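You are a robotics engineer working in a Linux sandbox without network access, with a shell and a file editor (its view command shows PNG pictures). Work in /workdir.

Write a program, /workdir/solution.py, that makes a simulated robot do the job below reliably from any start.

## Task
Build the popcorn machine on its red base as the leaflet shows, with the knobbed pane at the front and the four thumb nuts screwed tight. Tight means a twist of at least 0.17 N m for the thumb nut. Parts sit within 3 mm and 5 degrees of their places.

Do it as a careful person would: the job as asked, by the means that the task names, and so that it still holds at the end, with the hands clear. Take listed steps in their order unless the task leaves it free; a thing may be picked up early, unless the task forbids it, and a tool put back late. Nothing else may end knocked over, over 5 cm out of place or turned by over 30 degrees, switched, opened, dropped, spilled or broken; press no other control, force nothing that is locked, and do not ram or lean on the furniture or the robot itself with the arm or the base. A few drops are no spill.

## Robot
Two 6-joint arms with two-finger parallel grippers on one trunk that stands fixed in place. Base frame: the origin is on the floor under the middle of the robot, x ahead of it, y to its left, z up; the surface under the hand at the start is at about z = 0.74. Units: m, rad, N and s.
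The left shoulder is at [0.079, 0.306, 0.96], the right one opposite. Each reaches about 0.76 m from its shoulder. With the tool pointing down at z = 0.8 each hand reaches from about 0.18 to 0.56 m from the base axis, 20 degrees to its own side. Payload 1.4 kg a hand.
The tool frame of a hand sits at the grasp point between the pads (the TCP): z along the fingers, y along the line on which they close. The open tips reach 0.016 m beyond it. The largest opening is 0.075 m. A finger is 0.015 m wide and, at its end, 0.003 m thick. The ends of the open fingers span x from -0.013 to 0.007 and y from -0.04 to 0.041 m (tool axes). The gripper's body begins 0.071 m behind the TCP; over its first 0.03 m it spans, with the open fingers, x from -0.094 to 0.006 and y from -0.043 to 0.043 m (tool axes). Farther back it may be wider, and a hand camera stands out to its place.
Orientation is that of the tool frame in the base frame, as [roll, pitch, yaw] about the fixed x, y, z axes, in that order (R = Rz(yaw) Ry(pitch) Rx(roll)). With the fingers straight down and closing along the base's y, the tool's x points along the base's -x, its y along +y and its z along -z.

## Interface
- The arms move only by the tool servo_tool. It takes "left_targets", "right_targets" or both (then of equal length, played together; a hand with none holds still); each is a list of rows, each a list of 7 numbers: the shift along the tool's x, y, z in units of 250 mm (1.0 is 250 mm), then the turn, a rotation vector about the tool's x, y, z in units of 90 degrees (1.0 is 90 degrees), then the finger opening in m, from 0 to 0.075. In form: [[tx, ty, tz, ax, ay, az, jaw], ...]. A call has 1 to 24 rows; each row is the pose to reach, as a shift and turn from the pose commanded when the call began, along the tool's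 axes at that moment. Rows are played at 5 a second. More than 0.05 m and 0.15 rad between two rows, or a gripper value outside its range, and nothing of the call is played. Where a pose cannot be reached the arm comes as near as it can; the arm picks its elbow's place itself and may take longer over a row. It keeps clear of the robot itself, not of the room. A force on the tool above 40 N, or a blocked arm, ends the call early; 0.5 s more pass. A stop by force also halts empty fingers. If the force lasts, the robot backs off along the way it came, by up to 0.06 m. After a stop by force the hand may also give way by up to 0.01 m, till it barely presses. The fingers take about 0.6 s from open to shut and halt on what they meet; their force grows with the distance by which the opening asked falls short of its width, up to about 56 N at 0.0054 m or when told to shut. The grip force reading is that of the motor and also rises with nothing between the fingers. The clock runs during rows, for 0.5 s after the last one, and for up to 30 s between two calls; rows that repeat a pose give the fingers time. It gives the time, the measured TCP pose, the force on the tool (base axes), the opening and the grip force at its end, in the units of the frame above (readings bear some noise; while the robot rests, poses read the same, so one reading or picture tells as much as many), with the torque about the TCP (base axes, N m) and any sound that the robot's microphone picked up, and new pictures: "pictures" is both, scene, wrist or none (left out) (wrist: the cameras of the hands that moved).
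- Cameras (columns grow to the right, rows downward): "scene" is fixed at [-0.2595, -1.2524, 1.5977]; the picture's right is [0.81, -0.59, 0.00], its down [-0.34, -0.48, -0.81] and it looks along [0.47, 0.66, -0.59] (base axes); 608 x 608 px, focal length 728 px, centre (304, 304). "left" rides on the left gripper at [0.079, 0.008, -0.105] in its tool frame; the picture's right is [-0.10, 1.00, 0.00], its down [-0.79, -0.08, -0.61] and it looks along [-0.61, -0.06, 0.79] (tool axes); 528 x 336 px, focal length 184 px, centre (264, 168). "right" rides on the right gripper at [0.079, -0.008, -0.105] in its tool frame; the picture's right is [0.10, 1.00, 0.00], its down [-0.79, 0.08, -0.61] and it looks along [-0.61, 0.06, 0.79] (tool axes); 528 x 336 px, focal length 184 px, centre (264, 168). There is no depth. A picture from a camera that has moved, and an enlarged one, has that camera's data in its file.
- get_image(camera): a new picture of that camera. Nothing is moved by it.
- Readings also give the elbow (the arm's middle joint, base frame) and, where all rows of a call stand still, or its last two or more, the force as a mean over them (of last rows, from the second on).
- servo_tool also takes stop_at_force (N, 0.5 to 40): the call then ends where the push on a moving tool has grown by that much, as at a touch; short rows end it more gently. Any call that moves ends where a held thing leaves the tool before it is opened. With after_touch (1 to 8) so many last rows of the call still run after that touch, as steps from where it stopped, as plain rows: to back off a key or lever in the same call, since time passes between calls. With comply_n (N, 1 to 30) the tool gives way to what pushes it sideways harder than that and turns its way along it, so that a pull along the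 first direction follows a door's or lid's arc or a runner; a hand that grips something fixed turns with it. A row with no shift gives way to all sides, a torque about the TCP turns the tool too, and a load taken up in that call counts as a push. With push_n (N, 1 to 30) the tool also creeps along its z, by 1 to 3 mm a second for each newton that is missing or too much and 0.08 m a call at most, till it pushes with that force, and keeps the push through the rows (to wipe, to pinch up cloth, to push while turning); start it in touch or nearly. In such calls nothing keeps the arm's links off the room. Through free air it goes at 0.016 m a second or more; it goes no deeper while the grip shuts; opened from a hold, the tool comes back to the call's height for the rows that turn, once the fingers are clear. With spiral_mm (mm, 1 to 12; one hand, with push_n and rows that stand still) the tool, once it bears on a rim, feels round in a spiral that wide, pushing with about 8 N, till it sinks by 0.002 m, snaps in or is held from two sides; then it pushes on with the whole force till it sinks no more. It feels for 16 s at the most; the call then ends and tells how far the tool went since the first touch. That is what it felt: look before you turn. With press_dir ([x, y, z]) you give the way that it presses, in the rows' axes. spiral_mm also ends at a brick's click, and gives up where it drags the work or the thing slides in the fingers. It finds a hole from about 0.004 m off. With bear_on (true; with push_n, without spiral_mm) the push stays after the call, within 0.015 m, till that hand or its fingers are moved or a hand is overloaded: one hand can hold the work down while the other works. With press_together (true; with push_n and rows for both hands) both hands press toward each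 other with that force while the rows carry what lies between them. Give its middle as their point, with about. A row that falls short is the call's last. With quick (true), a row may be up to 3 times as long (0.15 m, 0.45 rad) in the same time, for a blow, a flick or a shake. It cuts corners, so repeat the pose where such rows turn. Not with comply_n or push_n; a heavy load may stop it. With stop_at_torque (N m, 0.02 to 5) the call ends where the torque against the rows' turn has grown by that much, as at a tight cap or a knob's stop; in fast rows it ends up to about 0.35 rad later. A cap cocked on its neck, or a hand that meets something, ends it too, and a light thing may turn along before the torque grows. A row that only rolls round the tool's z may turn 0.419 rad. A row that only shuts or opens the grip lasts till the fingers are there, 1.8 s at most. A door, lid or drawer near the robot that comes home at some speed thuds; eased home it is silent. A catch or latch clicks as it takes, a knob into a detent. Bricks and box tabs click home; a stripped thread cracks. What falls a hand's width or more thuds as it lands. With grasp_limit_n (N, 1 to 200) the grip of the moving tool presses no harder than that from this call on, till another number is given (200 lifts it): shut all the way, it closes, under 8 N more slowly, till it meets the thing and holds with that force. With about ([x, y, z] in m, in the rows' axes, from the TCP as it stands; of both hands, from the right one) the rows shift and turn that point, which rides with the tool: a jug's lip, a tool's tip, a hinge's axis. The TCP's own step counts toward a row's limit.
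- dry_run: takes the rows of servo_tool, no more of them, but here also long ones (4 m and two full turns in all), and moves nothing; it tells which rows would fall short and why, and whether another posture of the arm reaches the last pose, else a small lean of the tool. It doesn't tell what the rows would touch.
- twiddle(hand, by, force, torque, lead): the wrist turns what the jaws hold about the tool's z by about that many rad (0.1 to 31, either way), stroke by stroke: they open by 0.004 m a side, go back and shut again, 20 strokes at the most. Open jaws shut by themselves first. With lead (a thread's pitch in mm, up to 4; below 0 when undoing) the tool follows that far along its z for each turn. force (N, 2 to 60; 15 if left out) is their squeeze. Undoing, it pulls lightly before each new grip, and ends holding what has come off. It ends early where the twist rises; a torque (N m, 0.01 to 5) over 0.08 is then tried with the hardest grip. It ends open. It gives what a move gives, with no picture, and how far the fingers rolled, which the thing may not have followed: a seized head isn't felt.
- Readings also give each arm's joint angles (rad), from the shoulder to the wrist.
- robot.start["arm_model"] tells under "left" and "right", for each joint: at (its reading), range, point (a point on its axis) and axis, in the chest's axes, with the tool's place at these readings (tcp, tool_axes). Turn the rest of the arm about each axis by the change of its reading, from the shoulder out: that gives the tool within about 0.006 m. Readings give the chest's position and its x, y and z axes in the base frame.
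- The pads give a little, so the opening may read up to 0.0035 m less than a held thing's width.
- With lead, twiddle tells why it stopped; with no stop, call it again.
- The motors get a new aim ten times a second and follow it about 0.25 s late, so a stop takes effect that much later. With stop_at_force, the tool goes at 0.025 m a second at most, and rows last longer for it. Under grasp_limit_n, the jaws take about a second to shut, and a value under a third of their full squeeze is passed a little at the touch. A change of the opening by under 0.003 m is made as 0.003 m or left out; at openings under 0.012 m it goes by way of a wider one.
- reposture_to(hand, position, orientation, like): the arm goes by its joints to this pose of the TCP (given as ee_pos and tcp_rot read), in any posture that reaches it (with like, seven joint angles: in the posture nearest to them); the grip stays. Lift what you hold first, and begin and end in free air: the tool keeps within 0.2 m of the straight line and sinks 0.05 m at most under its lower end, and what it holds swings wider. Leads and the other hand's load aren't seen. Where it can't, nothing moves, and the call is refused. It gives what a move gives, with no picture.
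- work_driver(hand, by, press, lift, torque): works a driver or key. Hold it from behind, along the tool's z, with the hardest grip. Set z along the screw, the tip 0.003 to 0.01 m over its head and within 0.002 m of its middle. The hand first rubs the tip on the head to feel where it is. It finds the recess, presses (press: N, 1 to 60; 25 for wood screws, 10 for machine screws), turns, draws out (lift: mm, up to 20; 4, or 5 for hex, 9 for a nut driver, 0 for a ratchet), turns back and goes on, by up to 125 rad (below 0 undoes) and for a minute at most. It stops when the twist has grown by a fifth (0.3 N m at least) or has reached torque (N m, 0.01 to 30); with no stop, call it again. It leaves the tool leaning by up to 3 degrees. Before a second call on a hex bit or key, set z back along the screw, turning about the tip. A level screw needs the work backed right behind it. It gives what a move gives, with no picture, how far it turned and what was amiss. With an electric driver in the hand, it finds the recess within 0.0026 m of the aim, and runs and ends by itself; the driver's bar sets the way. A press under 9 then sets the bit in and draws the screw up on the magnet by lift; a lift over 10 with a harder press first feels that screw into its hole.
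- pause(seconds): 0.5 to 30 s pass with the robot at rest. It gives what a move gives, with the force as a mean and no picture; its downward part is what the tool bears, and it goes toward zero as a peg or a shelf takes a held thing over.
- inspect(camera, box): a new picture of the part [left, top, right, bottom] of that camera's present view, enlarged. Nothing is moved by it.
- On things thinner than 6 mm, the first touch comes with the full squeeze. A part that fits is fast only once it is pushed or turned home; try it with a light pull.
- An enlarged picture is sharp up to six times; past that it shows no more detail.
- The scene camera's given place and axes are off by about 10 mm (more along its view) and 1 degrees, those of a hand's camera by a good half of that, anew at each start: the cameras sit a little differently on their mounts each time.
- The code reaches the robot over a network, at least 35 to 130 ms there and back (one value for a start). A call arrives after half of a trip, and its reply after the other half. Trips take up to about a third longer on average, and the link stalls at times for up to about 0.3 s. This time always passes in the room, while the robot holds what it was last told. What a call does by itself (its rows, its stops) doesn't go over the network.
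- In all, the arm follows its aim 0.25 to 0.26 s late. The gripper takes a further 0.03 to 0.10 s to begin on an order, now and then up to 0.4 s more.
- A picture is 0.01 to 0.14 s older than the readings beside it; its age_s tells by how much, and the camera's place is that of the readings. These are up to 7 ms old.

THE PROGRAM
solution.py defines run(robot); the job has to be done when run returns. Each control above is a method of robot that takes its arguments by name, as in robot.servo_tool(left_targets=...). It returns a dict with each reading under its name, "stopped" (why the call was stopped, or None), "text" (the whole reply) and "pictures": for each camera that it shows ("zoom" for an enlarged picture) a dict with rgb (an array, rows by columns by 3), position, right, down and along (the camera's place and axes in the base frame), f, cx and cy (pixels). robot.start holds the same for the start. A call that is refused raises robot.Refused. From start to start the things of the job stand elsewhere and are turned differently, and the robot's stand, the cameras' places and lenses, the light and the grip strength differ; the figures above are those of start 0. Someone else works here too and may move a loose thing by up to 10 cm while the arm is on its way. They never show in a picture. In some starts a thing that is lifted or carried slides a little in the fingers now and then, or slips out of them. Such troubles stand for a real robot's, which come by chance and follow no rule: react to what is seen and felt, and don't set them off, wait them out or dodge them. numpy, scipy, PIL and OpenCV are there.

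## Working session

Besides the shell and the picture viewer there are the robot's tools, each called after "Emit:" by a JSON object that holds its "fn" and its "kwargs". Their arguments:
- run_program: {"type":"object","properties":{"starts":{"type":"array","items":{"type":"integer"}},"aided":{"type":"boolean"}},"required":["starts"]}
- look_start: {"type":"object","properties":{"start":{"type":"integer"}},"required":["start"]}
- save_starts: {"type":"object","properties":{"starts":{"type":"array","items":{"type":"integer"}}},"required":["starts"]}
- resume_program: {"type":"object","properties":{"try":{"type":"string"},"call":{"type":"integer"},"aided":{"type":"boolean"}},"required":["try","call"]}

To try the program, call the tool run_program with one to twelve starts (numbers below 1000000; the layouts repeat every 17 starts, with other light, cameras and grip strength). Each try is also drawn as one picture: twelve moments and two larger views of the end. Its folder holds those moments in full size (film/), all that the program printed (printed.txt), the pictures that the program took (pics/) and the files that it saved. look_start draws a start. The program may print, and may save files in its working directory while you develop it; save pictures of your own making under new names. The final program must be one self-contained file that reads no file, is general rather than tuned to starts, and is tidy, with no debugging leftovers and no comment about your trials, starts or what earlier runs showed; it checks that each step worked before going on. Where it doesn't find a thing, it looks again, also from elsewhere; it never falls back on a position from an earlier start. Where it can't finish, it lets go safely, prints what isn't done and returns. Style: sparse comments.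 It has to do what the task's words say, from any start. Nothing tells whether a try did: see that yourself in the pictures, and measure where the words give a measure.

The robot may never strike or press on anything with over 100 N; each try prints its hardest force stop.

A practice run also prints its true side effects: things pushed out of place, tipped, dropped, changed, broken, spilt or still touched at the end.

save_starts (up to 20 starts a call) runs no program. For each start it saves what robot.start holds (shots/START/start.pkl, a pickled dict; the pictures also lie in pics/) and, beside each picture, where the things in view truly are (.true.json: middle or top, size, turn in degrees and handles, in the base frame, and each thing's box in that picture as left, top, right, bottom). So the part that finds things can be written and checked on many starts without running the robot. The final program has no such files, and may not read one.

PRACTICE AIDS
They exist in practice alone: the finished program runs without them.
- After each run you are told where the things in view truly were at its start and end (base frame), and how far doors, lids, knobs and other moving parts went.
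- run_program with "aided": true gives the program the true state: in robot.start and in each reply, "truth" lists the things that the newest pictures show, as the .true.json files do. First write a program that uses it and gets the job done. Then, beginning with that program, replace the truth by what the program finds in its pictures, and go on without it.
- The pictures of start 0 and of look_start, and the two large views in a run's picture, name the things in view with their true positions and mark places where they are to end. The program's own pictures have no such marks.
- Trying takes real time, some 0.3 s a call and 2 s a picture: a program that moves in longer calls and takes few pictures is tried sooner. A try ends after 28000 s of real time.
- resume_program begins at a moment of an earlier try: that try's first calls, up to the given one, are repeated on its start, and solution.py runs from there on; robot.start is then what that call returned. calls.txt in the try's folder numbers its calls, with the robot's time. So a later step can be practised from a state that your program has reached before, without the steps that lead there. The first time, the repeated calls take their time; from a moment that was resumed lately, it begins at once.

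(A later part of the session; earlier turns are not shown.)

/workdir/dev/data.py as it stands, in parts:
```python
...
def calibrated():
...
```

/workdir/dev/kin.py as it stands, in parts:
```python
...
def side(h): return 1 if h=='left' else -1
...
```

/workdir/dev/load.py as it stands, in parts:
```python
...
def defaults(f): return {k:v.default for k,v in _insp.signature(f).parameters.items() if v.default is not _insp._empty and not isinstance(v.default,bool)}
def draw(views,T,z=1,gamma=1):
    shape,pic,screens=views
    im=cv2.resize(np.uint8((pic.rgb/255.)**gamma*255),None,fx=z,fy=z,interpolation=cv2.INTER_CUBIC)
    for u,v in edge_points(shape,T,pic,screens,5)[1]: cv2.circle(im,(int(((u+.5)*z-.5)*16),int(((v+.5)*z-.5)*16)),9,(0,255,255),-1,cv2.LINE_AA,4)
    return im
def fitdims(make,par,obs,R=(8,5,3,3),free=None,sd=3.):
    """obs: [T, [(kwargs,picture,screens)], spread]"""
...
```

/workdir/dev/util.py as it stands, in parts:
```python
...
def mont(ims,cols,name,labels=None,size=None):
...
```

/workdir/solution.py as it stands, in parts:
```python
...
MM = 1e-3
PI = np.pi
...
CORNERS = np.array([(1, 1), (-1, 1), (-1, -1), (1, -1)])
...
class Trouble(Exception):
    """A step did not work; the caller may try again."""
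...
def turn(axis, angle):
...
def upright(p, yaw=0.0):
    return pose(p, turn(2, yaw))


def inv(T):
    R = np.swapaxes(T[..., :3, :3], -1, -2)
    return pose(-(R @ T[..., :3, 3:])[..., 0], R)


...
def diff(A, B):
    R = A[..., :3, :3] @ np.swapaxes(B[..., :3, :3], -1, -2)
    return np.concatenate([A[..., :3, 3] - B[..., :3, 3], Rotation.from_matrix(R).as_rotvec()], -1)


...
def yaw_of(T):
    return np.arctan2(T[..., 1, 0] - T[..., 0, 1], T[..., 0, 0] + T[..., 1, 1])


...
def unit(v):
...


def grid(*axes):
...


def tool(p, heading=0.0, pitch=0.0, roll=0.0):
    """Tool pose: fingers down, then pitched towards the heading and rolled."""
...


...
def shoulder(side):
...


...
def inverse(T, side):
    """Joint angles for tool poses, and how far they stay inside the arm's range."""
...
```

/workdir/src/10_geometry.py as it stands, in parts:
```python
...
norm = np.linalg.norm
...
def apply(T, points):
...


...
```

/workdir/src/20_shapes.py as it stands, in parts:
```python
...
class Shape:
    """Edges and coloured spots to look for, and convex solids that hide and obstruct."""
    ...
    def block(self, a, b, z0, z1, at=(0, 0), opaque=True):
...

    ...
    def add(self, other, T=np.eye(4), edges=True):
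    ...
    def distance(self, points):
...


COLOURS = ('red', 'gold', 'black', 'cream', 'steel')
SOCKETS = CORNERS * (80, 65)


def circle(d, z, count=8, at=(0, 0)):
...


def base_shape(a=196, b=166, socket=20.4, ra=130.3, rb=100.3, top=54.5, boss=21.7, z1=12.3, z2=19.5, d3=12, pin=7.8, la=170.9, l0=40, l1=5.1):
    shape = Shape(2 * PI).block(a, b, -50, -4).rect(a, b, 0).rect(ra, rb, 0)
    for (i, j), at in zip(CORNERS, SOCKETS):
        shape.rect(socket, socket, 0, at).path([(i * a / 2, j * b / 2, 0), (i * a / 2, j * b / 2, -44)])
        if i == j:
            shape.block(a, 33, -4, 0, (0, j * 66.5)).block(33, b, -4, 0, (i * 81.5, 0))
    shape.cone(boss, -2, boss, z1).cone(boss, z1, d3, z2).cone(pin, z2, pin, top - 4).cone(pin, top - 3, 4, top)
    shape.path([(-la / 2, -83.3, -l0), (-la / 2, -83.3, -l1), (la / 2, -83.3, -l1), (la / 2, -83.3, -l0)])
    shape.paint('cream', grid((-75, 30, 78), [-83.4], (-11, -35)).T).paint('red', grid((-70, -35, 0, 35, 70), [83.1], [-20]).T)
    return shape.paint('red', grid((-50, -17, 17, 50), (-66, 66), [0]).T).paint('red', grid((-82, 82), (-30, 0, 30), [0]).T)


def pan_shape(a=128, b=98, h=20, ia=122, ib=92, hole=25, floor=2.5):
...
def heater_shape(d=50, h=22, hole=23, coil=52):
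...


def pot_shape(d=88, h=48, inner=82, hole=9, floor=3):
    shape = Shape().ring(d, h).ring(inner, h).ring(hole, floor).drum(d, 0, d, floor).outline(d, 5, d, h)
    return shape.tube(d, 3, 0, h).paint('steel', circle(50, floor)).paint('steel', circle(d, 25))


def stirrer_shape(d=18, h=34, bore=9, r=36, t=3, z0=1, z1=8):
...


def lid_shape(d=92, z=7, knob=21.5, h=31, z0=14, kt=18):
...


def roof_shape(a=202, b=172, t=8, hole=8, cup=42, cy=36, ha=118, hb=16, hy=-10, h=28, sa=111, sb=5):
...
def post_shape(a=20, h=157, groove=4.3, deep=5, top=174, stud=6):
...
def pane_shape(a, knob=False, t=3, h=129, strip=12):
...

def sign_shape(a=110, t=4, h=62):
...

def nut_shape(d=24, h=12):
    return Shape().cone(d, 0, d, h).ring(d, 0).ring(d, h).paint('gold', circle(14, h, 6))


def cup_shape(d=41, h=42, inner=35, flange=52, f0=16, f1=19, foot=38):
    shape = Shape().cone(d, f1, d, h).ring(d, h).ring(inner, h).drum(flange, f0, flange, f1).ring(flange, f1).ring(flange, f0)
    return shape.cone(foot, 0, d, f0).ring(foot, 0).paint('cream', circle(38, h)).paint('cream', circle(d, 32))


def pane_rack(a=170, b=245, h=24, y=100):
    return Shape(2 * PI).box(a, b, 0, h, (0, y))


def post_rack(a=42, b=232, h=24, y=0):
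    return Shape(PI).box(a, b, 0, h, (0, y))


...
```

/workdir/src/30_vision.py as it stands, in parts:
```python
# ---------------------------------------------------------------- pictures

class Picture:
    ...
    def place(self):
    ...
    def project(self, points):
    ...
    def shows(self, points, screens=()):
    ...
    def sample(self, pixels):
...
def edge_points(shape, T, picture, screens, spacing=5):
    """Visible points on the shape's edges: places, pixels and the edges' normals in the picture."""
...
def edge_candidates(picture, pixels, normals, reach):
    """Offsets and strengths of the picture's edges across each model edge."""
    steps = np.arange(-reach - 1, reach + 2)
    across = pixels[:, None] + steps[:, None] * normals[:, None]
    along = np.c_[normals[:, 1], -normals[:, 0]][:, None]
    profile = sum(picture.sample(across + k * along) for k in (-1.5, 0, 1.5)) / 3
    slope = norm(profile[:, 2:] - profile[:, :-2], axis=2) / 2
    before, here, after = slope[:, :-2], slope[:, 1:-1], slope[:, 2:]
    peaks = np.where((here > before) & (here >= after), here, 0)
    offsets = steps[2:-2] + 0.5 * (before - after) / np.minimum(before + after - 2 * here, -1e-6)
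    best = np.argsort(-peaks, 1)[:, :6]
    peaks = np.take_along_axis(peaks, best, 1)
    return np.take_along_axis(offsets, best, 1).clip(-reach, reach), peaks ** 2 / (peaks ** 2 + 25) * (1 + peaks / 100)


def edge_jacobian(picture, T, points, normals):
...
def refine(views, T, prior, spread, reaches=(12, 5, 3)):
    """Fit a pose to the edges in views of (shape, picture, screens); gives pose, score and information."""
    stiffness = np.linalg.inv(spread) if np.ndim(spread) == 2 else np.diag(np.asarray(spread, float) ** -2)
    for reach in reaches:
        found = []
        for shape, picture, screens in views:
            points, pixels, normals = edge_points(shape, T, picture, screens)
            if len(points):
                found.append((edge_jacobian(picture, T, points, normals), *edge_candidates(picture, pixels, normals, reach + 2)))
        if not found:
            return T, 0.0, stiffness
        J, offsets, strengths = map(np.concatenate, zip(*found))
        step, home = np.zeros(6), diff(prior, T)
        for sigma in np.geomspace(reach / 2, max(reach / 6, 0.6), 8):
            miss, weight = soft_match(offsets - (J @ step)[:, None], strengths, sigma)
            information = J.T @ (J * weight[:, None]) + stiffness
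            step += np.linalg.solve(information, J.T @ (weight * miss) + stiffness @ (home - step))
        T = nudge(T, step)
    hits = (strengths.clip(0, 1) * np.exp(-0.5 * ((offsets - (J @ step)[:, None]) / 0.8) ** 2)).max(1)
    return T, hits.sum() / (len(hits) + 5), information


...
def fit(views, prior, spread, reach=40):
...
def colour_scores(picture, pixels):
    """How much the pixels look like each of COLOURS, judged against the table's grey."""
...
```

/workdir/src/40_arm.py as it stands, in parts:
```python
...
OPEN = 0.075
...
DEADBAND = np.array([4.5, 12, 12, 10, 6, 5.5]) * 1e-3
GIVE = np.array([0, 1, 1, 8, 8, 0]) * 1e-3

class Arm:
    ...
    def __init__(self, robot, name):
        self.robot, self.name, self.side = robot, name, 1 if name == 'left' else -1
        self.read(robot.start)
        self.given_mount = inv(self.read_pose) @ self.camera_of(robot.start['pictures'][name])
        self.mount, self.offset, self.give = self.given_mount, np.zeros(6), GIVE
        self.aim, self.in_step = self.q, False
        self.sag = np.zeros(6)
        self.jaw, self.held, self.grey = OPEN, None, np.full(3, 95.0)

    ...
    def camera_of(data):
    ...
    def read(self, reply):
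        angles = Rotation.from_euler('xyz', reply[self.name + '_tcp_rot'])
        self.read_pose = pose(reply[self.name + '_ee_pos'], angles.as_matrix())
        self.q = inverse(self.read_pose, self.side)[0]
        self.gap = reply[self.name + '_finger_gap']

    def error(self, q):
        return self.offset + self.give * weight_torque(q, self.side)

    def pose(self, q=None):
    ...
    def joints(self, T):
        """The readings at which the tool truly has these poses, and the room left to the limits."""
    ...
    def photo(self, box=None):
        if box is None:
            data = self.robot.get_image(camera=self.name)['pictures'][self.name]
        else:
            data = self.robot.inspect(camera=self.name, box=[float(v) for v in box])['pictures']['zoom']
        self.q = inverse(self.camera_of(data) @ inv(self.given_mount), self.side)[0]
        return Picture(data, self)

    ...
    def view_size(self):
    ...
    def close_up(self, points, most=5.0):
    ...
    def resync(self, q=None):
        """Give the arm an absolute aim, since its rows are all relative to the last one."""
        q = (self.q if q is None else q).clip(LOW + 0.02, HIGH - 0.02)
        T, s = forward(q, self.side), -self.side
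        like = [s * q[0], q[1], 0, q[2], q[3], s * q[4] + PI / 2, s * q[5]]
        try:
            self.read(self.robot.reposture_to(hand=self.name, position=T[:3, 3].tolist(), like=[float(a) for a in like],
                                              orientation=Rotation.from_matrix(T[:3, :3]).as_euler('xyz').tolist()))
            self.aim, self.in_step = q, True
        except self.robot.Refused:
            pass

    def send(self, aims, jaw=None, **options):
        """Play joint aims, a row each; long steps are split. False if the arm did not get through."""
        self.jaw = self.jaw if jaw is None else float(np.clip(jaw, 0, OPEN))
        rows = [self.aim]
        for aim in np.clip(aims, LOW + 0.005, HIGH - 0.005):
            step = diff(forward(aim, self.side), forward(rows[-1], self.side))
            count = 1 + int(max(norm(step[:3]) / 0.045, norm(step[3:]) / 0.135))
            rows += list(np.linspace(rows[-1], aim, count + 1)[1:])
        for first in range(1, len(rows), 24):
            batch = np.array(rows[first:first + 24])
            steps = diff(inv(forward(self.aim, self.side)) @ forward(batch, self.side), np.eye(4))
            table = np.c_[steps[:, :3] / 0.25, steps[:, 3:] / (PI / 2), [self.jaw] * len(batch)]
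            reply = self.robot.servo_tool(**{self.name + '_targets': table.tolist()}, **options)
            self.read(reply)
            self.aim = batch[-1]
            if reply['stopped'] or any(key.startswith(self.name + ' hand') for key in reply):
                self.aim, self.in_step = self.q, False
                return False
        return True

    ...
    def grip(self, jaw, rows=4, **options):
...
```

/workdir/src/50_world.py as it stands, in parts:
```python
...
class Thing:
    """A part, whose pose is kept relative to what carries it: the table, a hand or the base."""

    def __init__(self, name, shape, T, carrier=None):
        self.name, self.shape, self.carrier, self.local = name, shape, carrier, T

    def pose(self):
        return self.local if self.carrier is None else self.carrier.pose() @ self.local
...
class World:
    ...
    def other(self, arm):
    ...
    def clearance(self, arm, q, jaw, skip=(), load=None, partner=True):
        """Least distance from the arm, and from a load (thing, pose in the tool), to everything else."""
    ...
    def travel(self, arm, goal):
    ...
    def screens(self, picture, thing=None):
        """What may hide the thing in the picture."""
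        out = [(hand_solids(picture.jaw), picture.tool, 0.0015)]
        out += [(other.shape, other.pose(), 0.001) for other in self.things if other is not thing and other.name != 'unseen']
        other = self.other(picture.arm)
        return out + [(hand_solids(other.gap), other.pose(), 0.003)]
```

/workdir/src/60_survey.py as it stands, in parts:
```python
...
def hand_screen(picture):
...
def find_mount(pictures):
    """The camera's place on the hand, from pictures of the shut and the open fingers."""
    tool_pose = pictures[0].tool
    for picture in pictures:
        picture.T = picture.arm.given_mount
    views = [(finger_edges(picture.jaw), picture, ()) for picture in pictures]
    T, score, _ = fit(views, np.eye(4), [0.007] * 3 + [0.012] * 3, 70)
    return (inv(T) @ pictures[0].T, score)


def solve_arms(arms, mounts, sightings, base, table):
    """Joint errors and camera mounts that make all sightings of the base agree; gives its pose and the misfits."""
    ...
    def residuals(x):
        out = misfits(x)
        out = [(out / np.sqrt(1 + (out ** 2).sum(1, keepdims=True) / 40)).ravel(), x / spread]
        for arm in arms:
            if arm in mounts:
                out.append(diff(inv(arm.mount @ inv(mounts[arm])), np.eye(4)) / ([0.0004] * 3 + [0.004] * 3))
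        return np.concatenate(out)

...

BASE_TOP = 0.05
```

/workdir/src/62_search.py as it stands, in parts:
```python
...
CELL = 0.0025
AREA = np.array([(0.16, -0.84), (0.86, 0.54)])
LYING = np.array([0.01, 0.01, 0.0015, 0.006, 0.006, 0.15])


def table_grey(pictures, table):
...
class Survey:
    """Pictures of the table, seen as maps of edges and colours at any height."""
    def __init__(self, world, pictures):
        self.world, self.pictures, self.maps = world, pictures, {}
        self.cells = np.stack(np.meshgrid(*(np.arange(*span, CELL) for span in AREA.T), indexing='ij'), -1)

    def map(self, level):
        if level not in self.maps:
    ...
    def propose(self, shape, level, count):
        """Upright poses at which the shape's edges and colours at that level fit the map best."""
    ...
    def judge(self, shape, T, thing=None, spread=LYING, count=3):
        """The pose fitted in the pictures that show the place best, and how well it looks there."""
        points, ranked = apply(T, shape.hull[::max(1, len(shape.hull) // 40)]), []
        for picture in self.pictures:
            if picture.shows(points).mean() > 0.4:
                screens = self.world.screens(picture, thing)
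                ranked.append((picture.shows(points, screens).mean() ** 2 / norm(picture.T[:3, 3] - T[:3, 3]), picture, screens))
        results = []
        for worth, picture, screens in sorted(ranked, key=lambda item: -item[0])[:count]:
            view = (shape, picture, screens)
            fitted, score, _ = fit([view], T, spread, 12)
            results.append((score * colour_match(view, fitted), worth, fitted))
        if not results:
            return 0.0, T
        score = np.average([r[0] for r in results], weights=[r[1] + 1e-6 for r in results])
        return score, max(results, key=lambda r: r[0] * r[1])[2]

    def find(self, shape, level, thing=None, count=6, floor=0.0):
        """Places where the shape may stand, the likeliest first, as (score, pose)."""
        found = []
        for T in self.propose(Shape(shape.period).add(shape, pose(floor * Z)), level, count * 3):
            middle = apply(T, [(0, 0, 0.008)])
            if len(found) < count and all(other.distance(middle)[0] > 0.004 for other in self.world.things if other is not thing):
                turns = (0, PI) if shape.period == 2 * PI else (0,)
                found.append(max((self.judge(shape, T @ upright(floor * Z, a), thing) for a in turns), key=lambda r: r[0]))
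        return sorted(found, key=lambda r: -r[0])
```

```bash
cd /workdir; sed -i "s/paint('steel', circle(d, 25))/paint('steel', circle(d, 30))/; s/    shape.paint('cream', grid((-75, 30, 78), \[-83.4\], (-11, -35)).T).paint('red', grid((-70, -35, 0, 35, 70), \[83.1\], \[-20\]).T)//" src/20_shapes.py; sed -i 's/shape = Shape(2 \* PI).block(a, b, -50, -4)/shape = Shape(PI).block(a, b, -50, -4)/' src/20_shapes.py; cd dev; python t13.py 2>&1 | awk '/start/{printf "\n%s\n",$0;next}{printf "%s |",$0}' | sed 's/  */ /g; s/array//g; s/popcorn //g; s/popping //g'
```

```text
start 0
 machine base [0.88 0.49 0.44 0.29] (([ 5., -1.]), 0) 2.4s | sign [0.59 0.3 0.18 0.13] (([-1., 0.]), 0) 5.9s | corner post [0.35 0.21 0.13 0.08] (([91., 4.]), 0) 2.6s | machine roof [0.82 0.12 0.09 0.08] (([ 1., -4.]), 0) 4.9s | steel pan [0.74 0.36 0.35 0.28] (([ 3., -2.]), 1) 1.8s | pot [0.72 0.47 0.34 0.31] (([1., 3.]), 0) 1.2s | pot lid [0.72 0.17 0.15 0.13] (([ 1., -2.]), 0) 1.2s | heater ring [0.59 0.19 0.09 0.01] (([-0., -3.]), 0) 1.1s | cup [0.7 0.4 0.38 0.33] 1.2s | brass stirrer [0.66 0. ] (([-0., 6.]), 1) 0.5s | nut [0.59 0.55 0.54 0.5 0.13 0.13 0.11] 1.3s |
start 1
 machine base [0.85 0.68 0.39 0.35] (([-3., -4.]), 0) 2.2s | sign [0.56 0.27 0.22 0.19] (([2., 5.]), 0) 5.9s | corner post [0.44 0.35 0.25 0.21] (([95., 3.]), 0) 2.7s | machine roof [0.79 0.21 0.07 0.06] (([-2., -0.]), 0) 5.0s | steel pan [0.79 0.44 0.31 0.22] (([0., 0.]), 0) 1.8s | pot [0.75 0.48 0.28 0.27] (([-1., 0.]), 0) 1.1s | pot lid [0.72 0.12 0.09 0.07] (([-0., -0.]), 0) 1.3s | heater ring [0.46 0.15 0.07 0.07] (([-1., -0.]), 0) 1.2s | cup [0.65 0.37 0.35 0.3 ] 1.0s | brass stirrer [0.52] (([-1., 9.]), 1) 0.4s | nut [0.62 0.59 0.55 0.51 0.03 0.03 0. 0. ] 1.4s |
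start 10
 machine base [0.86 0.46 0.4 0.26] (([3., 0.]), 0) 2.4s | sign [0.52 0.26 0.21 0.09] (([-1., 4.]), -1) 6.1s | corner post [0.43 0.26 0.26 0.17] (([92., 1.]), -1) 2.4s | machine roof [0.82 0.69 0.07 0.06] (([-2., 1.]), 0) 4.9s | steel pan [0.81 0.38 0.36 0.31] (([-3., 2.]), -1) 1.7s | pot [0.81 0.53 0.29 0.26] (([-0., 0.]), 0) 1.2s | pot lid [0.75 0.13 0.12 0.11] (([-2., 2.]), 0) 1.2s | heater ring [0.5 0.2 0.18 0.14] (([-5., 2.]), 0) 1.0s | cup [0.77 0.3 0.27 0.23] 1.0s | brass stirrer [0.38] (([-5., -7.]), -1) 0.4s | nut [0.6 0.59 0.56 0.55 0. 0. 0. 0. ] 1.5s |
start 13
 machine base [0.88 0.45 0.34 0.28] (([-1., 4.]), 0) 2.6s | sign [0.58 0.3 0.19 0.15] (([-4., 3.]), 0) 6.4s | corner post [0.29 0.17 0.11 0.11] (([87., 1.]), 0) 2.7s | machine roof [0.84 0.08 0.06 0.05] (([-1., -0.]), 1) 5.2s | steel pan [0.87 0.37 0.25 0.24] (([ 0., -2.]), 0) 1.8s | pot [0.74 0.5 0.28 0.26] (([-0., 2.]), 0) 1.2s | pot lid [0.77 0.17 0.15 0.14] (([-1., -0.]), 0) 1.3s | heater ring [0.57 0.18 0.18 0.02] (([-2., 0.]), 0) 1.2s | cup [0.68 0.33 0.28 0.23] 1.0s | brass stirrer [0.46] (([-9., -3.]), 1) 0.4s | nut [0.6 0.54 0.52 0.5 0.08 0.05 0.03 0. ] 1.5s |
start 16
 machine base [0.89 0.52 0.48 0.29] (([-1., -3.]), 0) 2.4s | sign [0.61 0.44 0.2 0.16] (([-2., -4.]), 1) 6.2s | corner post [0.54 0.2 0.19 0.09] (([85., 1.]), 0) 2.4s | machine roof [0.84 0.84 0.07 0.07] (([-11., -3.]), 0) 5.0s | steel pan [0.8 0.46 0.28 0.23] (([-4., -1.]), 1) 1.8s | pot [0.72 0.47 0.29 0.28] (([-8., 6.]), 0) 1.2s | pot lid [0.73 0.16 0.11 0.08] (([-2., 2.]), 0) 1.2s | heater ring [0.61 0.07 0.05 0.01] (([-3., 0.]), 0) 1.2s | cup [0.66 0.39 0.29 0.29] 1.0s | brass stirrer [0.63 0.01 0. 0. ] (([-4., 11.]), 0) 0.6s | nut [0.58 0.54 0.53 0.52 0.08 0. 0. 0. ] 1.3s |
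start 7
 machine base [0.86 0.64 0.36 0.34] (([ 3., -1.]), 0) 2.5s | sign [0.55 0.29 0.18 0.15] (([-3., 0.]), 0) 6.5s | corner post [0.43 0.39 0.3 0.16] (([92., 2.]), 1) 2.6s | machine roof [0.83 0.8 0.09 0.07] (([4., 0.]), 1) 5.3s | steel pan [0.76 0.37 0.33 0.3 ] (([ 4., -3.]), 1) 1.8s | pot [0.7 0.46 0.3 0.28] (([3., 1.]), 0) 1.2s | pot lid [0.73 0.12 0.09 0.08] (([ 3., -3.]), 0) 1.3s | heater ring [0.44 0.16 0.16 0.14] (([ 2., -3.]), 0) 1.2s | cup [0.75 0.32 0.27 0.18] 1.1s | brass stirrer [0.56] (([ -2., -12.]), 0) 0.4s | nut [0.66 0.64 0.62 0.54 0. 0. 0. 0. ] 1.5s |
```

```bash
cd /workdir/dev; cat > t14.py <<'E'
from data import *
F=pickle.load(open('../tmp/found.pkl','rb'));ALL=list(calibrated())
def PR(**kw):
    S=pane_rack(**kw)
    for s,p in [(sign_shape(),(0,0,.013)),(pane_shape(148,True),(0,.05,.005)),(pane_shape(118),(0,.1,.005)),(pane_shape(118),(0,.15,.005)),(pane_shape(148),(0,.2,.005))]: S.add(s,pose(p))
    return S
def QR(**kw):
    S=post_rack(**kw);P=post_shape()
    for y in(-.09,-.03,.03,.09): S.add(P,pose((0,y,.006)))
    return S
ims=[]
for name,f,d in(('popcorn sign',PR,pane_rack),('corner post',QR,post_rack),('nut',nut_shape,nut_shape),('cup',cup_shape,cup_shape),('heater ring',heater_shape,heater_shape),('brass stirrer',stirrer_shape,stirrer_shape)):
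    par=defaults(d);sh=f(**par);obs=[]
    for k,w,D in ALL:
        T=[T for n,T in F[k] if n==name][0];pts=apply(T,sh.hull)
        ps=[p for p in D['survey']+D['base'] if p.shows(pts,hand_screen(p)).mean()>.8];ps.sort(key=lambda p:-p.f/norm(p.T[:3,3]-T[:3,3]))
        for p in ps[:3]:
            v=(sh,p,hand_screen(p));obs.append([fit([v],T,LYING,10)[0],[({},p,v[2])],LYING])
    print(name,end=' ');par=fitdims(f,par,obs,(8,8,5,3,3));sh=f(**par)
    for T,((kw,p,s),),_ in obs[:5:2]:
        px=p.project(apply(T,sh.hull));c=(px.min(0)+px.max(0))/2;r=np.ptp(px,axis=0).max()*.6;z=170/r
        im=draw((sh,p,s),T,z);ims.append(cv2.getRectSubPix(im,(340,260),tuple(map(float,c*z)))[::-1,::-1])
mont(ims,5,'a',size=(320,245))
E
python t14.py
```

```text
popcorn sign a=163.42(0.10), b=229.46(0.17), h=27.73(0.13), y=95.86(0.11)
corner post a=44.93(0.13), b=230.39(0.57), h=26.53(0.32), y=1.00(0.31)
nut d=25.16(0.11), h=10.64(0.26)
cup d=35.62(0.08), h=39.55(0.23), inner=35.67(0.09), flange=52.93(0.09), f0=16.63(0.25), f1=16.63(0.25), foot=38.38(0.19)
heater ring d=51.48(0.12), h=21.40(0.31), hole=23.09(0.12), coil=49.87(0.43)
brass stirrer d=17.75(0.14), h=34.22(1.29), bore=8.42(0.21), r=35.60(3.00), t=-0.00(0.07), z0=6.16(1.41), z1=6.17(1.41)
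```

View /workdir/tmp/a.png

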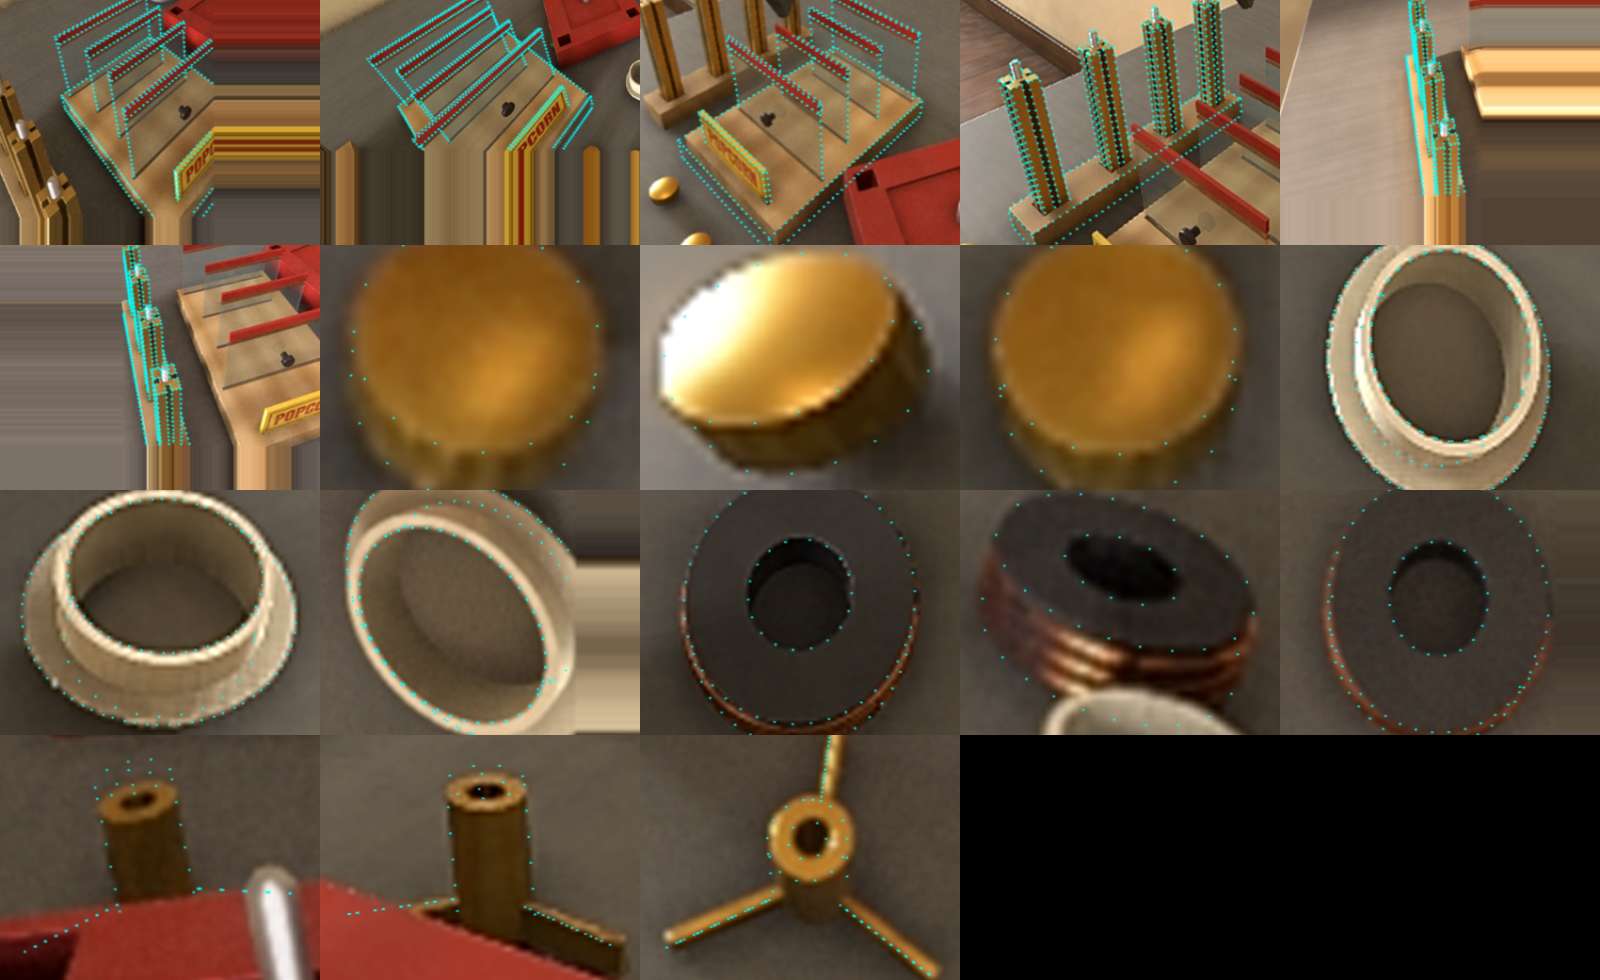

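```bash
cd /workdir; python - <<'E'
s=open('src/20_shapes.py').read()
s=s.replace("def pane_rack(a=170, b=245, h=24, y=100)","def pane_rack(a=165, b=232, h=27, y=97)").replace("def post_rack(a=42, b=232, h=24, y=0)","def post_rack(a=44, b=230, h=26, y=0)")
s=s.replace("def nut_shape(d=24, h=12)","def nut_shape(d=25, h=11)").replace("d=41, h=42, inner=35, flange=52, f0=16, f1=19, foot=38","d=41, h=41, inner=35.6, flange=53, f0=15, f1=18, foot=40")
open('src/20_shapes.py','w').write(s)
s=open('src/30_vision.py').read()
s=s.replace('''                found.append((edge_jacobian(picture, T, points, normals), *edge_candidates(picture, pixels, normals, reach + 2)))''','''                found.append((edge_jacobian(picture, T, points, normals), *edge_candidates(picture, pixels, normals, reach + 2)))''')
s=s.replace('''    profile = sum(picture.sample(across + k * along) for k in (-1.5, 0, 1.5)) / 3
    slope = norm(profile[:, 2:] - profile[:, :-2], axis=2) / 2
''','''    left, middle, right = (picture.sample(across + k * along) for k in (-1.5, 0, 1.5))
    profile = (left + middle + right) / 3
    slope = norm(profile[:, 2:] - profile[:, :-2], axis=2) / 2
    askew = (norm(right - left, axis=2)[:, 2:-2] / 3 / (slope[:, 1:-1] + 1)) ** 2
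''').replace('''    peaks = np.take_along_axis(peaks, best, 1)
    return np.take_along_axis(offsets, best, 1).clip(-reach, reach), peaks ** 2 / (peaks ** 2 + 25) * (1 + peaks / 100)''','''    peaks, offsets, askew = (np.take_along_axis(a, best, 1) for a in (peaks, offsets, askew))
    return offsets.clip(-reach, reach), peaks ** 2 / (peaks ** 2 + 20) * (1 + peaks / 100) / (1 + 4 * askew)''')
open('src/30_vision.py','w').write(s)
s=open('src/40_arm.py').read()
s=s.replace("GIVE = np.array([0, 1, 1, 8, 8, 0]) * 1e-3","GIVE = np.array([0, 0.8, 1.1, 4, 3.5, 0]) * 1e-3\nLASH = np.array([1.9, 0, 0, 0, 0, 1.1]) * 1e-3")
s=s.replace('''        self.read(robot.start)
        self.given_mount''','''        self.aim = None
        self.read(robot.start)
        self.given_mount''')
s=s.replace('''        self.q = inverse(self.read_pose, self.side)[0]
''','''        self.take(self.read_pose)
''').replace('''    def error(self, q):''','''    def take(self, T):
        self.q = inverse(T, self.side)[0]
        if self.aim is not None:
            self.q -= LASH * np.tanh((self.aim - self.q) / 0.002)

    def error(self, q):''').replace('''        self.q = inverse(self.camera_of(data) @ inv(self.given_mount), self.side)[0]''','''        self.take(self.camera_of(data) @ inv(self.given_mount))''')
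s=s.replace('''            self.read(reply)
            self.aim = batch[-1]
''','''            self.aim = batch[-1]
            self.read(reply)
''').replace('''            self.read(self.robot.reposture_to(hand=self.name, position=T[:3, 3].tolist(), like=[float(a) for a in like],
                                              orientation=Rotation.from_matrix(T[:3, :3]).as_euler('xyz').tolist()))
            self.aim, self.in_step = q, True
        except self.robot.Refused:
            pass
''','''            reply = self.robot.reposture_to(hand=self.name, position=T[:3, 3].tolist(), like=[float(a) for a in like],
                                            orientation=Rotation.from_matrix(T[:3, :3]).as_euler('xyz').tolist())
        except self.robot.Refused:
            return
        self.aim, self.in_step = q, not reply['stopped']
        self.read(reply)
''')
open('src/40_arm.py','w').write(s)
s=open('src/60_survey.py').read()
s=s.replace('''    tool_pose = pictures[0].tool
''','').replace("    return (inv(T) @ pictures[0].T, score)","    return inv(T) @ pictures[0].T, score").replace('''BASE_TOP = 0.05


''','').replace("/ ([0.0004] * 3 + [0.004] * 3))","/ ([0.0006, 0.0003, 0.0008] + [0.005, 0.004, 0.006]))")
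open('src/60_survey.py','w').write(s)
s=open('src/20_shapes.py').read()
s=s.replace("SOCKETS = CORNERS * (80, 65)","SOCKETS = CORNERS * (80, 65)\nBASE_TOP = 0.05")
open('src/20_shapes.py','w').write(s)
s=open('src/50_world.py').read()
s=s.replace('''    def __init__(self, name, shape, T, carrier=None):
        self.name, self.shape, self.carrier, self.local = name, shape, carrier, T
''','''    def __init__(self, name, shape, T, carrier=None):
        self.name, self.shape, self.carrier, self.local = name, shape, carrier, T
        self.kind = None
''').replace("if other is not thing and other.name != 'unseen']","if other is not thing and len(other.shape.lines)]")
open('src/50_world.py','w').write(s)
E
cat > src/64_kinds.py <<'E'
# ---------------------------------------------------------------- the parts and where to grip them

def degrees(first, last, step):
    return np.radians(np.arange(first, last + 1e-6, step))


def round_grips(z, tilts):
    heading, tilt = grid(degrees(0, 345, 15), tilts)
    return tool(z * MM * Z, heading, tilt), 0.3 * abs(tilt - 0.15)


def flat_grips(points, tilts, headings=(0, PI)):
    index, heading, tilt = grid(range(len(points)), headings, tilts)
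    points = np.array(points, float)[index.astype(int)]
    return tool(points[:, :3] * MM, heading, tilt), points[:, 3] + 0.3 * abs(tilt - 0.1)


def wall_grips(radius, z, angles, tilts, cost=0.0):
    poses, costs = flat_grips([(0, radius, z, cost)], tilts)
    return (upright((0, 0, 0), angles)[:, None] @ poses).reshape(-1, 4, 4), np.tile(costs, len(angles))


def joined(*families):
    return tuple(np.concatenate(column) for column in zip(*families))


class Kind:
    """A shape, its level that shows best from above, and grips with their costs and the width they close on."""

    def __init__(self, shape, level, width, grips, floor=0.0):
        self.shape, self.level, self.width, self.floor = shape, level * MM, width * MM, floor * MM
        self.grips, self.costs = grips


def pane_kind(a, knob=False):
    top = [(x, 0, 119, abs(x) / 250) for x in (-40, -20, 0, 20, 40)]
    sides = [flat_grips([(x, 0, z, 0.4) for z in (85, 112)], degrees(45, 90, 15), [heading])
             for x, heading in ((12 - a / 2, 0), (a / 2 - 12, PI))]
    return Kind(pane_shape(a, knob), 129, 3, joined(flat_grips(top, degrees(-30, 60, 10)), *sides))


TILTS = degrees(-20, 50, 10)
KINDS = {
    'base': Kind(base_shape(), 50, 0, (None, None), floor=50),
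    'pan': Kind(pan_shape(), 20, 3, joined(wall_grips(47.5, 22, np.array([0, PI]), TILTS),
                                           wall_grips(62.5, 22, np.array([1, 3]) * PI / 2, TILTS, 0.2))),
    'heater': Kind(heater_shape(), 22, 51, round_grips(20, TILTS)),
    'pot': Kind(pot_shape(), 48, 4, wall_grips(42.5, 48, degrees(0, 345, 15), TILTS)),
    'stirrer': Kind(stirrer_shape(), 8, 18, round_grips(29, TILTS)),
    'lid': Kind(lid_shape(), 7, 21, round_grips(31, TILTS)),
    'post': Kind(post_shape(), 157, 20, flat_grips([(0, 0, z, abs(z - 135) / 500) for z in (70, 95, 135, 150)],
                                                   degrees(-30, 100, 10), degrees(0, 270, 90))),
    'narrow pane': pane_kind(118),
    'wide pane': pane_kind(148),
    'knobbed pane': pane_kind(148, True),
    'roof': Kind(roof_shape(), 8, 16, flat_grips([(x, -10, 27, abs(x) / 100) for x in (-20, 0, 20)], TILTS)),
    'nut': Kind(nut_shape(), 11, 25, round_grips(17, TILTS)),
    'cup': Kind(cup_shape(), 41, 41, round_grips(39, TILTS)),
    'sign': Kind(sign_shape(), 62, 4, joined(
        flat_grips([(x, 0, 56, abs(x) / 250) for x in (-35, -18, 0, 18, 35)], degrees(-30, 60, 10)),
        *[flat_grips([(x, 0, 48, 0.3)], degrees(45, 90, 15), [heading]) for x, heading in ((-46, 0), (46, PI))])),
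}
RACKS = (
    ('pane rack', pane_rack(), 0.134, [('sign', (0, 0, 13)), ('knobbed pane', (0, 50, 5)), ('narrow pane', (0, 100, 5)),
                                       ('narrow pane', (0, 150, 5)), ('wide pane', (0, 200, 5))]),
    ('post rack', post_rack(), 0.163, [('post', (0, y, 6)) for y in (-90, -30, 30, 90)]),
)


E
cat > src/70_scene.py <<'E'
# ---------------------------------------------------------------- learning the scene

def viewpoints(arm, target, distance, heading, pitch, roll):
    """Tool poses from which the camera sees the target beside the fingers."""
    R = tool(np.zeros(3), heading, pitch, roll)[..., :3, :3]
    return pose(target - R @ (-np.sin(0.3), 0, np.cos(0.3)) * distance[:, None] - R @ arm.mount[:3, 3], R)


def bearing(arm, point):
    return np.arctan2(*(point - shoulder(arm.side))[1::-1])


class Scene(World):
    """Calibrates the arms and finds the parts."""

    def add(self, name, T):
        thing = Thing(name, KINDS[name].shape, T)
        thing.kind = KINDS[name]
        self.things.append(thing)
        return thing

    def named(self, name):
        return [thing for thing in self.things if thing.name == name]

    def rest(self, arm):
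        self.travel(arm, inverse(tool(shoulder(arm.side) + (0.12, 0.2 * arm.side, 0.1), 1.03 * arm.side, 0.5), arm.side)[0])

    def sweep(self, arm, shift=0.0):
        """Pictures of the table from above, on this arm's side."""
        pictures, (width, height) = [], arm.view_size()
        if arm.jaw < OPEN and not arm.held:
            arm.grip(OPEN)
        for heading in np.array((-0.15, -0.9) if arm is self.left else (-0.7, -0.1, 0.55)) + shift:
            for r, z, pitch in ((0.26, 1.0, 0.05), (0.32, 1.1, 0.45)):
                p = shoulder(arm.side) * (1, 1, 0) + turn(2, heading) @ (r, 0, z)
                T = tool(p + np.arange(0, 0.12, 0.02)[:, None] * Z, heading, pitch + np.arange(6) * 0.12)
                q, room = inverse(T, arm.side)
                usable = np.flatnonzero((room > 0.03) & (self.clearance(arm, q, OPEN) > 0.025))
                if len(usable):
                    self.travel(arm, q[usable[0]])
                    pictures += [arm.photo([left * width, 0, (left + 0.5) * width, height / 2]) for left in (0.04, 0.46)]
        return pictures

    def finger_pictures(self, arm):
        width, height = arm.view_size()
        pictures = []
        for jaw in (0, OPEN):
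            arm.grip(jaw, 7)
            pictures.append(arm.photo([0.3 * width, 0.3 * height, 0.7 * width, 0.7 * height]))
        return pictures

    def circle_round(self, arm, T, count=10):
        """Pictures of the base from postures that differ as much as they can."""
        draw, target = self.random.uniform, T[:3, 3]
        q, room = arm.joints(viewpoints(arm, target, draw(0.24, 0.42, 3000), bearing(arm, target) + draw(-1.3, 1.3, 3000),
                                        draw(-0.2, 0.9, 3000), draw(-2, 2, 3000)))
        q = q[room > 0.15][:300]
        q = q[self.clearance(arm, q, OPEN) > 0.03]
        chosen, pictures = list(q[:1]), []
        while 0 < len(chosen) < count:
            chosen.append(q[norm((q[:, None] - chosen) * (3, 1, 1, 1, 1.3, 0.7), axis=2).min(1).argmax()])
        while chosen:
            try:
                self.travel(arm, chosen.pop(int(norm(arm.q - chosen, axis=1).argmin())))
                pictures.append(arm.close_up(target + grid((-0.12, 0.12), (-0.12, 0.12), (-0.02, 0.02)).T))
            except Trouble:
                continue
        self.rest(arm)
        return pictures

    def calibrate(self, T, mounts):
        """Work out both arms' errors from views of the base; gives the base's pose and those views."""
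        arms, shape = [self.left, self.right], KINDS['base'].shape
        pictures = [picture for arm in arms for picture in self.circle_round(arm, T)]
        for spread, reach in (([0.02] * 3 + [0.04] * 3, 100), ([0.004] * 3 + [0.01] * 3, 30), ([0.003] * 3 + [0.01] * 3, 15)):
            sightings = []
            for picture in pictures:
                picture.place()
                seen, score, information = fit([(shape, picture, hand_screen(picture))], T, spread, reach)
                if score > 0.5:
                    sightings.append((picture, seen, information))
            if len(sightings) < 6:
                raise Trouble('the base was not seen often enough')
            T, misfits = solve_arms(arms, mounts, sightings, T, self.table)
        if min(sum(p.arm is arm and m < 6 for (p, _, _), m in zip(sightings, misfits)) for arm in arms) < 7:
            raise Trouble('the views of the base disagree')
        return T, pictures

    def facing(self, T, pictures):
        """The base's pose, turned so that the label is at its front."""
        redness = []
        for way in (1, -1):
            points, scores = apply(T, grid((-70, -40, 30, 75), [-83.5 * way], (-10, -36)).T * MM), [0.5]
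            for picture in pictures:
                picture.place()
                if unit(picture.T[:3, 3] - points.mean(0)) @ T[:3, 1] * way < -0.15:
                    seen = picture.shows(points, hand_screen(picture))
                    scores += list(colour_scores(picture, picture.project(points)[None])[0, seen, 0])
            redness.append(np.mean(scores))
        return T @ upright((0, 0, 0), PI * (redness[0] > redness[1]))

    def learn(self):
        arms, mounts = (self.left, self.right), {}
        self.things = [Thing('unseen', Shape().block(700, 1800, 0, 190), pose((0.6, 0, self.table)))]
        for arm in arms:
            self.rest(arm)
        for attempt in range(3):
            pictures = []
            for arm in arms:
                own = self.sweep(arm, 0.15 * attempt * (-1) ** attempt)
                arm.grey, pictures = table_grey(own, self.table), pictures + own
                mount, score = find_mount(self.finger_pictures(arm))
                if score > 0.6:
                    arm.mount = mounts[arm] = mount
                self.rest(arm)
            unseen, self.things = self.things, []
            try:
                found = Survey(self, [p for p in pictures if p.arm is self.right]).find(KINDS['base'], ROUGH)
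                self.things = unseen
                T, views = self.calibrate(found[0][1], mounts)
                self.table, self.things = T[2, 3] - BASE_TOP, []
                self.base = self.add('base', self.facing(T, pictures + views))
                self.take_stock(Survey(self, pictures))
                return
            except Trouble as trouble:
                print('Looking again:', trouble)
                self.things = unseen
        raise Trouble('not all parts were found')

    def take_stock(self, survey):
        for name, rack, level, slots in RACKS:
            whole = Shape(rack.period).add(rack)
            for kind, at in slots:
                whole.add(KINDS[kind].shape, pose(np.array(at) * MM))
            score, T = survey.find(Kind(whole, level / MM, 0, (None, None)))[0]
            if score < 0.2:
                raise Trouble('the %s was not found' % name)
            self.things.append(Thing(name, rack, T))
            for kind, at in slots:
                self.add(kind, T @ pose(np.array(at) * MM))
        self.fence_leaflet(survey)
        for name in ('roof', 'pan', 'pot', 'lid', 'heater', 'cup', 'stirrer', 'nut', 'nut', 'nut', 'nut'):
            score, T = survey.find(KINDS[name])[0]
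            if score < 0.25:
                raise Trouble('the %s was not found' % name)
            self.add(name, T)
        parts = [thing for thing in self.things if thing.kind]
        self.table_edge = min(apply(part.pose(), part.shape.hull)[:, 0].min() for part in parts) - 0.01

    def fence_leaflet(self, survey):
        """The leaflet on its stand shows as the largest pale patch at the back."""
        pale = (survey.map(0.008)[..., 2 + COLOURS.index('cream')] > 0.7) & (survey.cells[..., 0] > 0.55)
        pale = cv2.morphologyEx(cv2.morphologyEx(np.uint8(pale), cv2.MORPH_OPEN, np.ones((3, 3))), cv2.MORPH_CLOSE, np.ones((9, 9)))
        count, labels, stats, _ = cv2.connectedComponentsWithStats(pale)
        for label in range(1, count):
            if stats[label, cv2.CC_STAT_AREA] * CELL ** 2 > 0.012 and stats[label, cv2.CC_STAT_WIDTH] * CELL > 0.25:
                points = survey.cells[labels == label]
                front, (right, left) = np.percentile(points[:, 0], 2), np.percentile(points[:, 1], (1, 99))
                shape = Shape()
                for k in range(4):
                    shape.block(200, (left - right) / MM, 0, 70 + 60 * k, (100 + 25 * k, 0))
                self.things.append(Thing('leaflet', shape, pose((front, (left + right) / 2, self.table))))


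E
python - <<'E'
s=open('/workdir/src/62_search.py').read()
a=s.index("    def find(self")
s=s[:a]+'''    def find(self, kind, spread=LYING, thing=None, count=5):
        """Places where a thing of this kind may stand, the likeliest first, as (score, pose)."""
        found, shape, lift = [], kind.shape, pose(kind.floor * Z)
        for T in self.propose(Shape(shape.period).add(shape, lift), kind.level, 30):
            middle = apply(T, [(0, 0, 0.008)])
            if len(found) < count and all(other.distance(middle)[0] > 0.004 for other in self.world.things if other is not thing):
                turns = (0, PI) if shape.period == 2 * PI else (0,)
                found.append(max((self.judge(shape, T @ lift @ upright((0, 0, 0), a), thing, spread) for a in turns), key=lambda r: r[0]))
        return sorted(found, key=lambda r: -r[0]) or [(0.0, None)]


'''
s=s.replace("LYING = np.array([0.01, 0.01, 0.0015, 0.006, 0.006, 0.15])","LYING = np.array([0.01, 0.01, 0.0015, 0.006, 0.006, 0.15])\nROUGH = np.array([0.02, 0.02, 0.015, 0.04, 0.04, 0.15])")
s=s.replace("""        self.world, self.pictures, self.maps = world, pictures, {}
""","""        self.world, self.pictures, self.maps = world, pictures, {}
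        for picture in pictures:
            picture.place()
""").replace("fit([view], T, spread, 12)","fit([view], T, spread, 50 if spread is ROUGH else 12)")
open('/workdir/src/62_search.py','w').write(s)
E
cat > dev/harness.py <<'E'


# ================================================================ development harness (not part of the program)
import pickle,os,time,sys,traceback
np.set_printoptions(precision=1,suppress=True,linewidth=220)
_log=open('log.txt','w',buffering=1)
def log(*a): print('[%d]'%Spy.n,*a,file=_log)
class Spy:
    n=0
    def __init__(s,r): s.r=r;s.start=r.start;s.Refused=r.Refused;s.last=r.start
    def __getattr__(s,name):
        def call(**kw):
            Spy.n+=1
            try: out=getattr(s.r,name)(**kw)
            except s.Refused as e: log('REFUSED',name,e);raise
            odd={k:v for k,v in out.items() if v is not None and not k.startswith(('left_','right_','chest')) and 'joints allow' not in k and k not in('text','time','pictures','truth') and not(k=='camera')}
            if odd: log('  !',name,str(odd)[:300])
            if 'right_ee_pos' in out: s.last=out
            return out
        return call
_fit=fit;os.makedirs('fits',exist_ok=True);FITS=dict(on=False,k=0)
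def fit(views,prior,spread,reach=40):
    out=_fit(views,prior,spread,reach)
    if FITS['on']:
        FITS['k']+=1;name='%04d_%d'%(Spy.n,FITS['k']);ims=[]
        for shape,p,screens in views:
            im=p.rgb.copy()
            for u,v in edge_points(shape,out[0],p,screens,6)[1]: cv2.circle(im,(int(u*16),int(v*16)),9,(0,255,255),-1,cv2.LINE_AA,4)
            ims.append(im[::-1,::-1,::-1])
        cv2.imwrite('fits/%s.jpg'%name,np.hstack(ims))
        kind=[k for k,v in KINDS.items() if v.shape is views[0][0]]
        log('   fit',name,kind,'%.2f'%out[1],diff(out[0],prior)*1000)
        if kind: pickle.dump((kind[0],out[0],prior,spread,[(p.rgb,p.f,p.centre,p.T,p.tool,p.jaw,p.arm.grey,[(s.solids,s.opaque,T,g) for s,T,g in sc]) for _,p,sc in views]),open('fits/%s.pkl'%name,'wb'))
    return out
def save(job,tag):
    def ref(c): return None if c is None else ('arm',c.name) if isinstance(c,Arm) else ('thing',job.things.index(c))
    things=[dict({k:v for k,v in vars(t).items() if k not in('shape','kind','carrier')},carrier=ref(t.carrier),shape=None if t.kind else vars(t.shape)) for t in job.things]
    arms={a.name:dict({k:v for k,v in vars(a).items() if k not in('robot','held')},held=ref(a.held)) for a in(job.left,job.right)}
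    rest={k:v for k,v in vars(job).items() if k not in('things','left','right','body','base','robot')}
    pickle.dump((Spy.n,things,arms,rest,job.left.robot.start),open('cp_%s.pkl'%tag,'wb'));log('CHECKPOINT',tag,'time %.0f'%job.left.robot.last['time'])
def restore(cls,robot,path):
    n,things,arms,rest,start=pickle.load(open(path,'rb'));Spy.n=n;robot.start=start;job=cls(robot);vars(job).update(rest)
    for d in things:
        t=Thing(d['name'],None,None);vars(t).update(d);job.things.append(t)
        if d['shape'] is None: t.kind=KINDS[t.name];t.shape=t.kind.shape
        else: t.kind=None;t.shape=Shape();vars(t.shape).update(d['shape'])
    def deref(c): return c and(getattr(job,c[1]) if c[0]=='arm' else job.things[c[1]])
    for t in job.things: t.carrier=deref(t.carrier)
    for k,d in arms.items(): a=getattr(job,k);vars(a).update(d);a.held=deref(a.held)
    job.base=job.named('base')[0];return job
E
cat > build.sh <<'E'
#!/bin/bash
# ./build.sh [wrapper.py] : concatenates src (and the development harness and a wrapper) into solution.py
cd /workdir; cat src/*.py > solution.py
if [ -n "$1" ]; then cat dev/harness.py dev/$1 >> solution.py; fi
python -m py_compile solution.py && wc -l < solution.py
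E
cat > dev/w_learn.py <<'E'
def run(robot):
    robot=Spy(robot);t0=time.time();job=Scene(robot);job.learn();save(job,'learn');log('real',time.time()-t0,'table',job.table,job.table_edge)
    for t in job.things: log(t.name,t.pose()[:3,3]*1000,np.degrees(yaw_of(t.pose())).round())
E
./build.sh w_learn.py
```

```text
1262
```

Emit:
{"fn": "run_program", "kwargs": {"starts": [7]}}

```text
start 7: the program ran to its end; ended at 115 s after 88 calls; force stops 0; side effects: none; picture: runs/013_start7/film.png
truly, at the start (base frame, m): popcorn machine base middle [0.574, -0.171, 0.792], turned -108.0 degrees; steel pan middle [0.383, -0.592, 0.75], turned 5.0 degrees; heater ring middle [0.351, -0.47, 0.751], turned -53.0 degrees; popping pot middle [0.685, -0.371, 0.764], turned -122.0 degrees; brass stirrer middle [0.353, -0.232, 0.757], turned 79.0 degrees; popping pot lid middle [0.488, -0.381, 0.755], turned -95.0 degrees; corner post middle [0.44, 0.205, 0.833], turned -90.0 degrees; corner post middle [0.5, 0.205, 0.833], turned -90.0 degrees; corner post middle [0.56, 0.205, 0.833], turned -90.0 degrees; corner post middle [0.62, 0.205, 0.833], turned -90.0 degrees; wide pane middle [0.63, 0.05, 0.809], turned -90.0 degrees; narrow pane middle [0.58, 0.05, 0.809], turned -90.0 degrees; narrow pane middle [0.53, 0.05, 0.809], turned -90.0 degrees; serving pane middle [0.474, 0.05, 0.809], turned -90.0 degrees; machine roof middle [0.618, -0.587, 0.754], turned 108.0 degrees; popcorn sign middle [0.43, 0.05, 0.784], turned -90.0 degrees
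truly, at the end (base frame, m): popcorn machine base middle [0.574, -0.171, 0.792], turned -108.0 degrees; steel pan middle [0.383, -0.592, 0.75], turned 5.0 degrees; heater ring middle [0.351, -0.47, 0.751], turned -53.0 degrees; popping pot middle [0.685, -0.371, 0.764], turned -122.0 degrees; brass stirrer middle [0.353, -0.232, 0.757], turned 79.0 degrees; popping pot lid middle [0.488, -0.381, 0.755], turned -95.0 degrees; corner post middle [0.44, 0.205, 0.833], turned -90.0 degrees; corner post middle [0.5, 0.205, 0.833], turned -90.0 degrees; corner post middle [0.56, 0.205, 0.833], turned -90.0 degrees; corner post middle [0.62, 0.205, 0.833], turned -90.0 degrees; wide pane middle [0.63, 0.05, 0.809], turned -90.0 degrees; narrow pane middle [0.58, 0.05, 0.809], turned -90.0 degrees; narrow pane middle [0.53, 0.05, 0.809], turned -90.0 degrees; serving pane middle [0.474, 0.05, 0.809], turned -90.0 degrees; machine roof middle [0.618, -0.587, 0.754], turned 108.0 degrees; popcorn sign middle [0.43, 0.05, 0.784], turned -90.0 degrees
```

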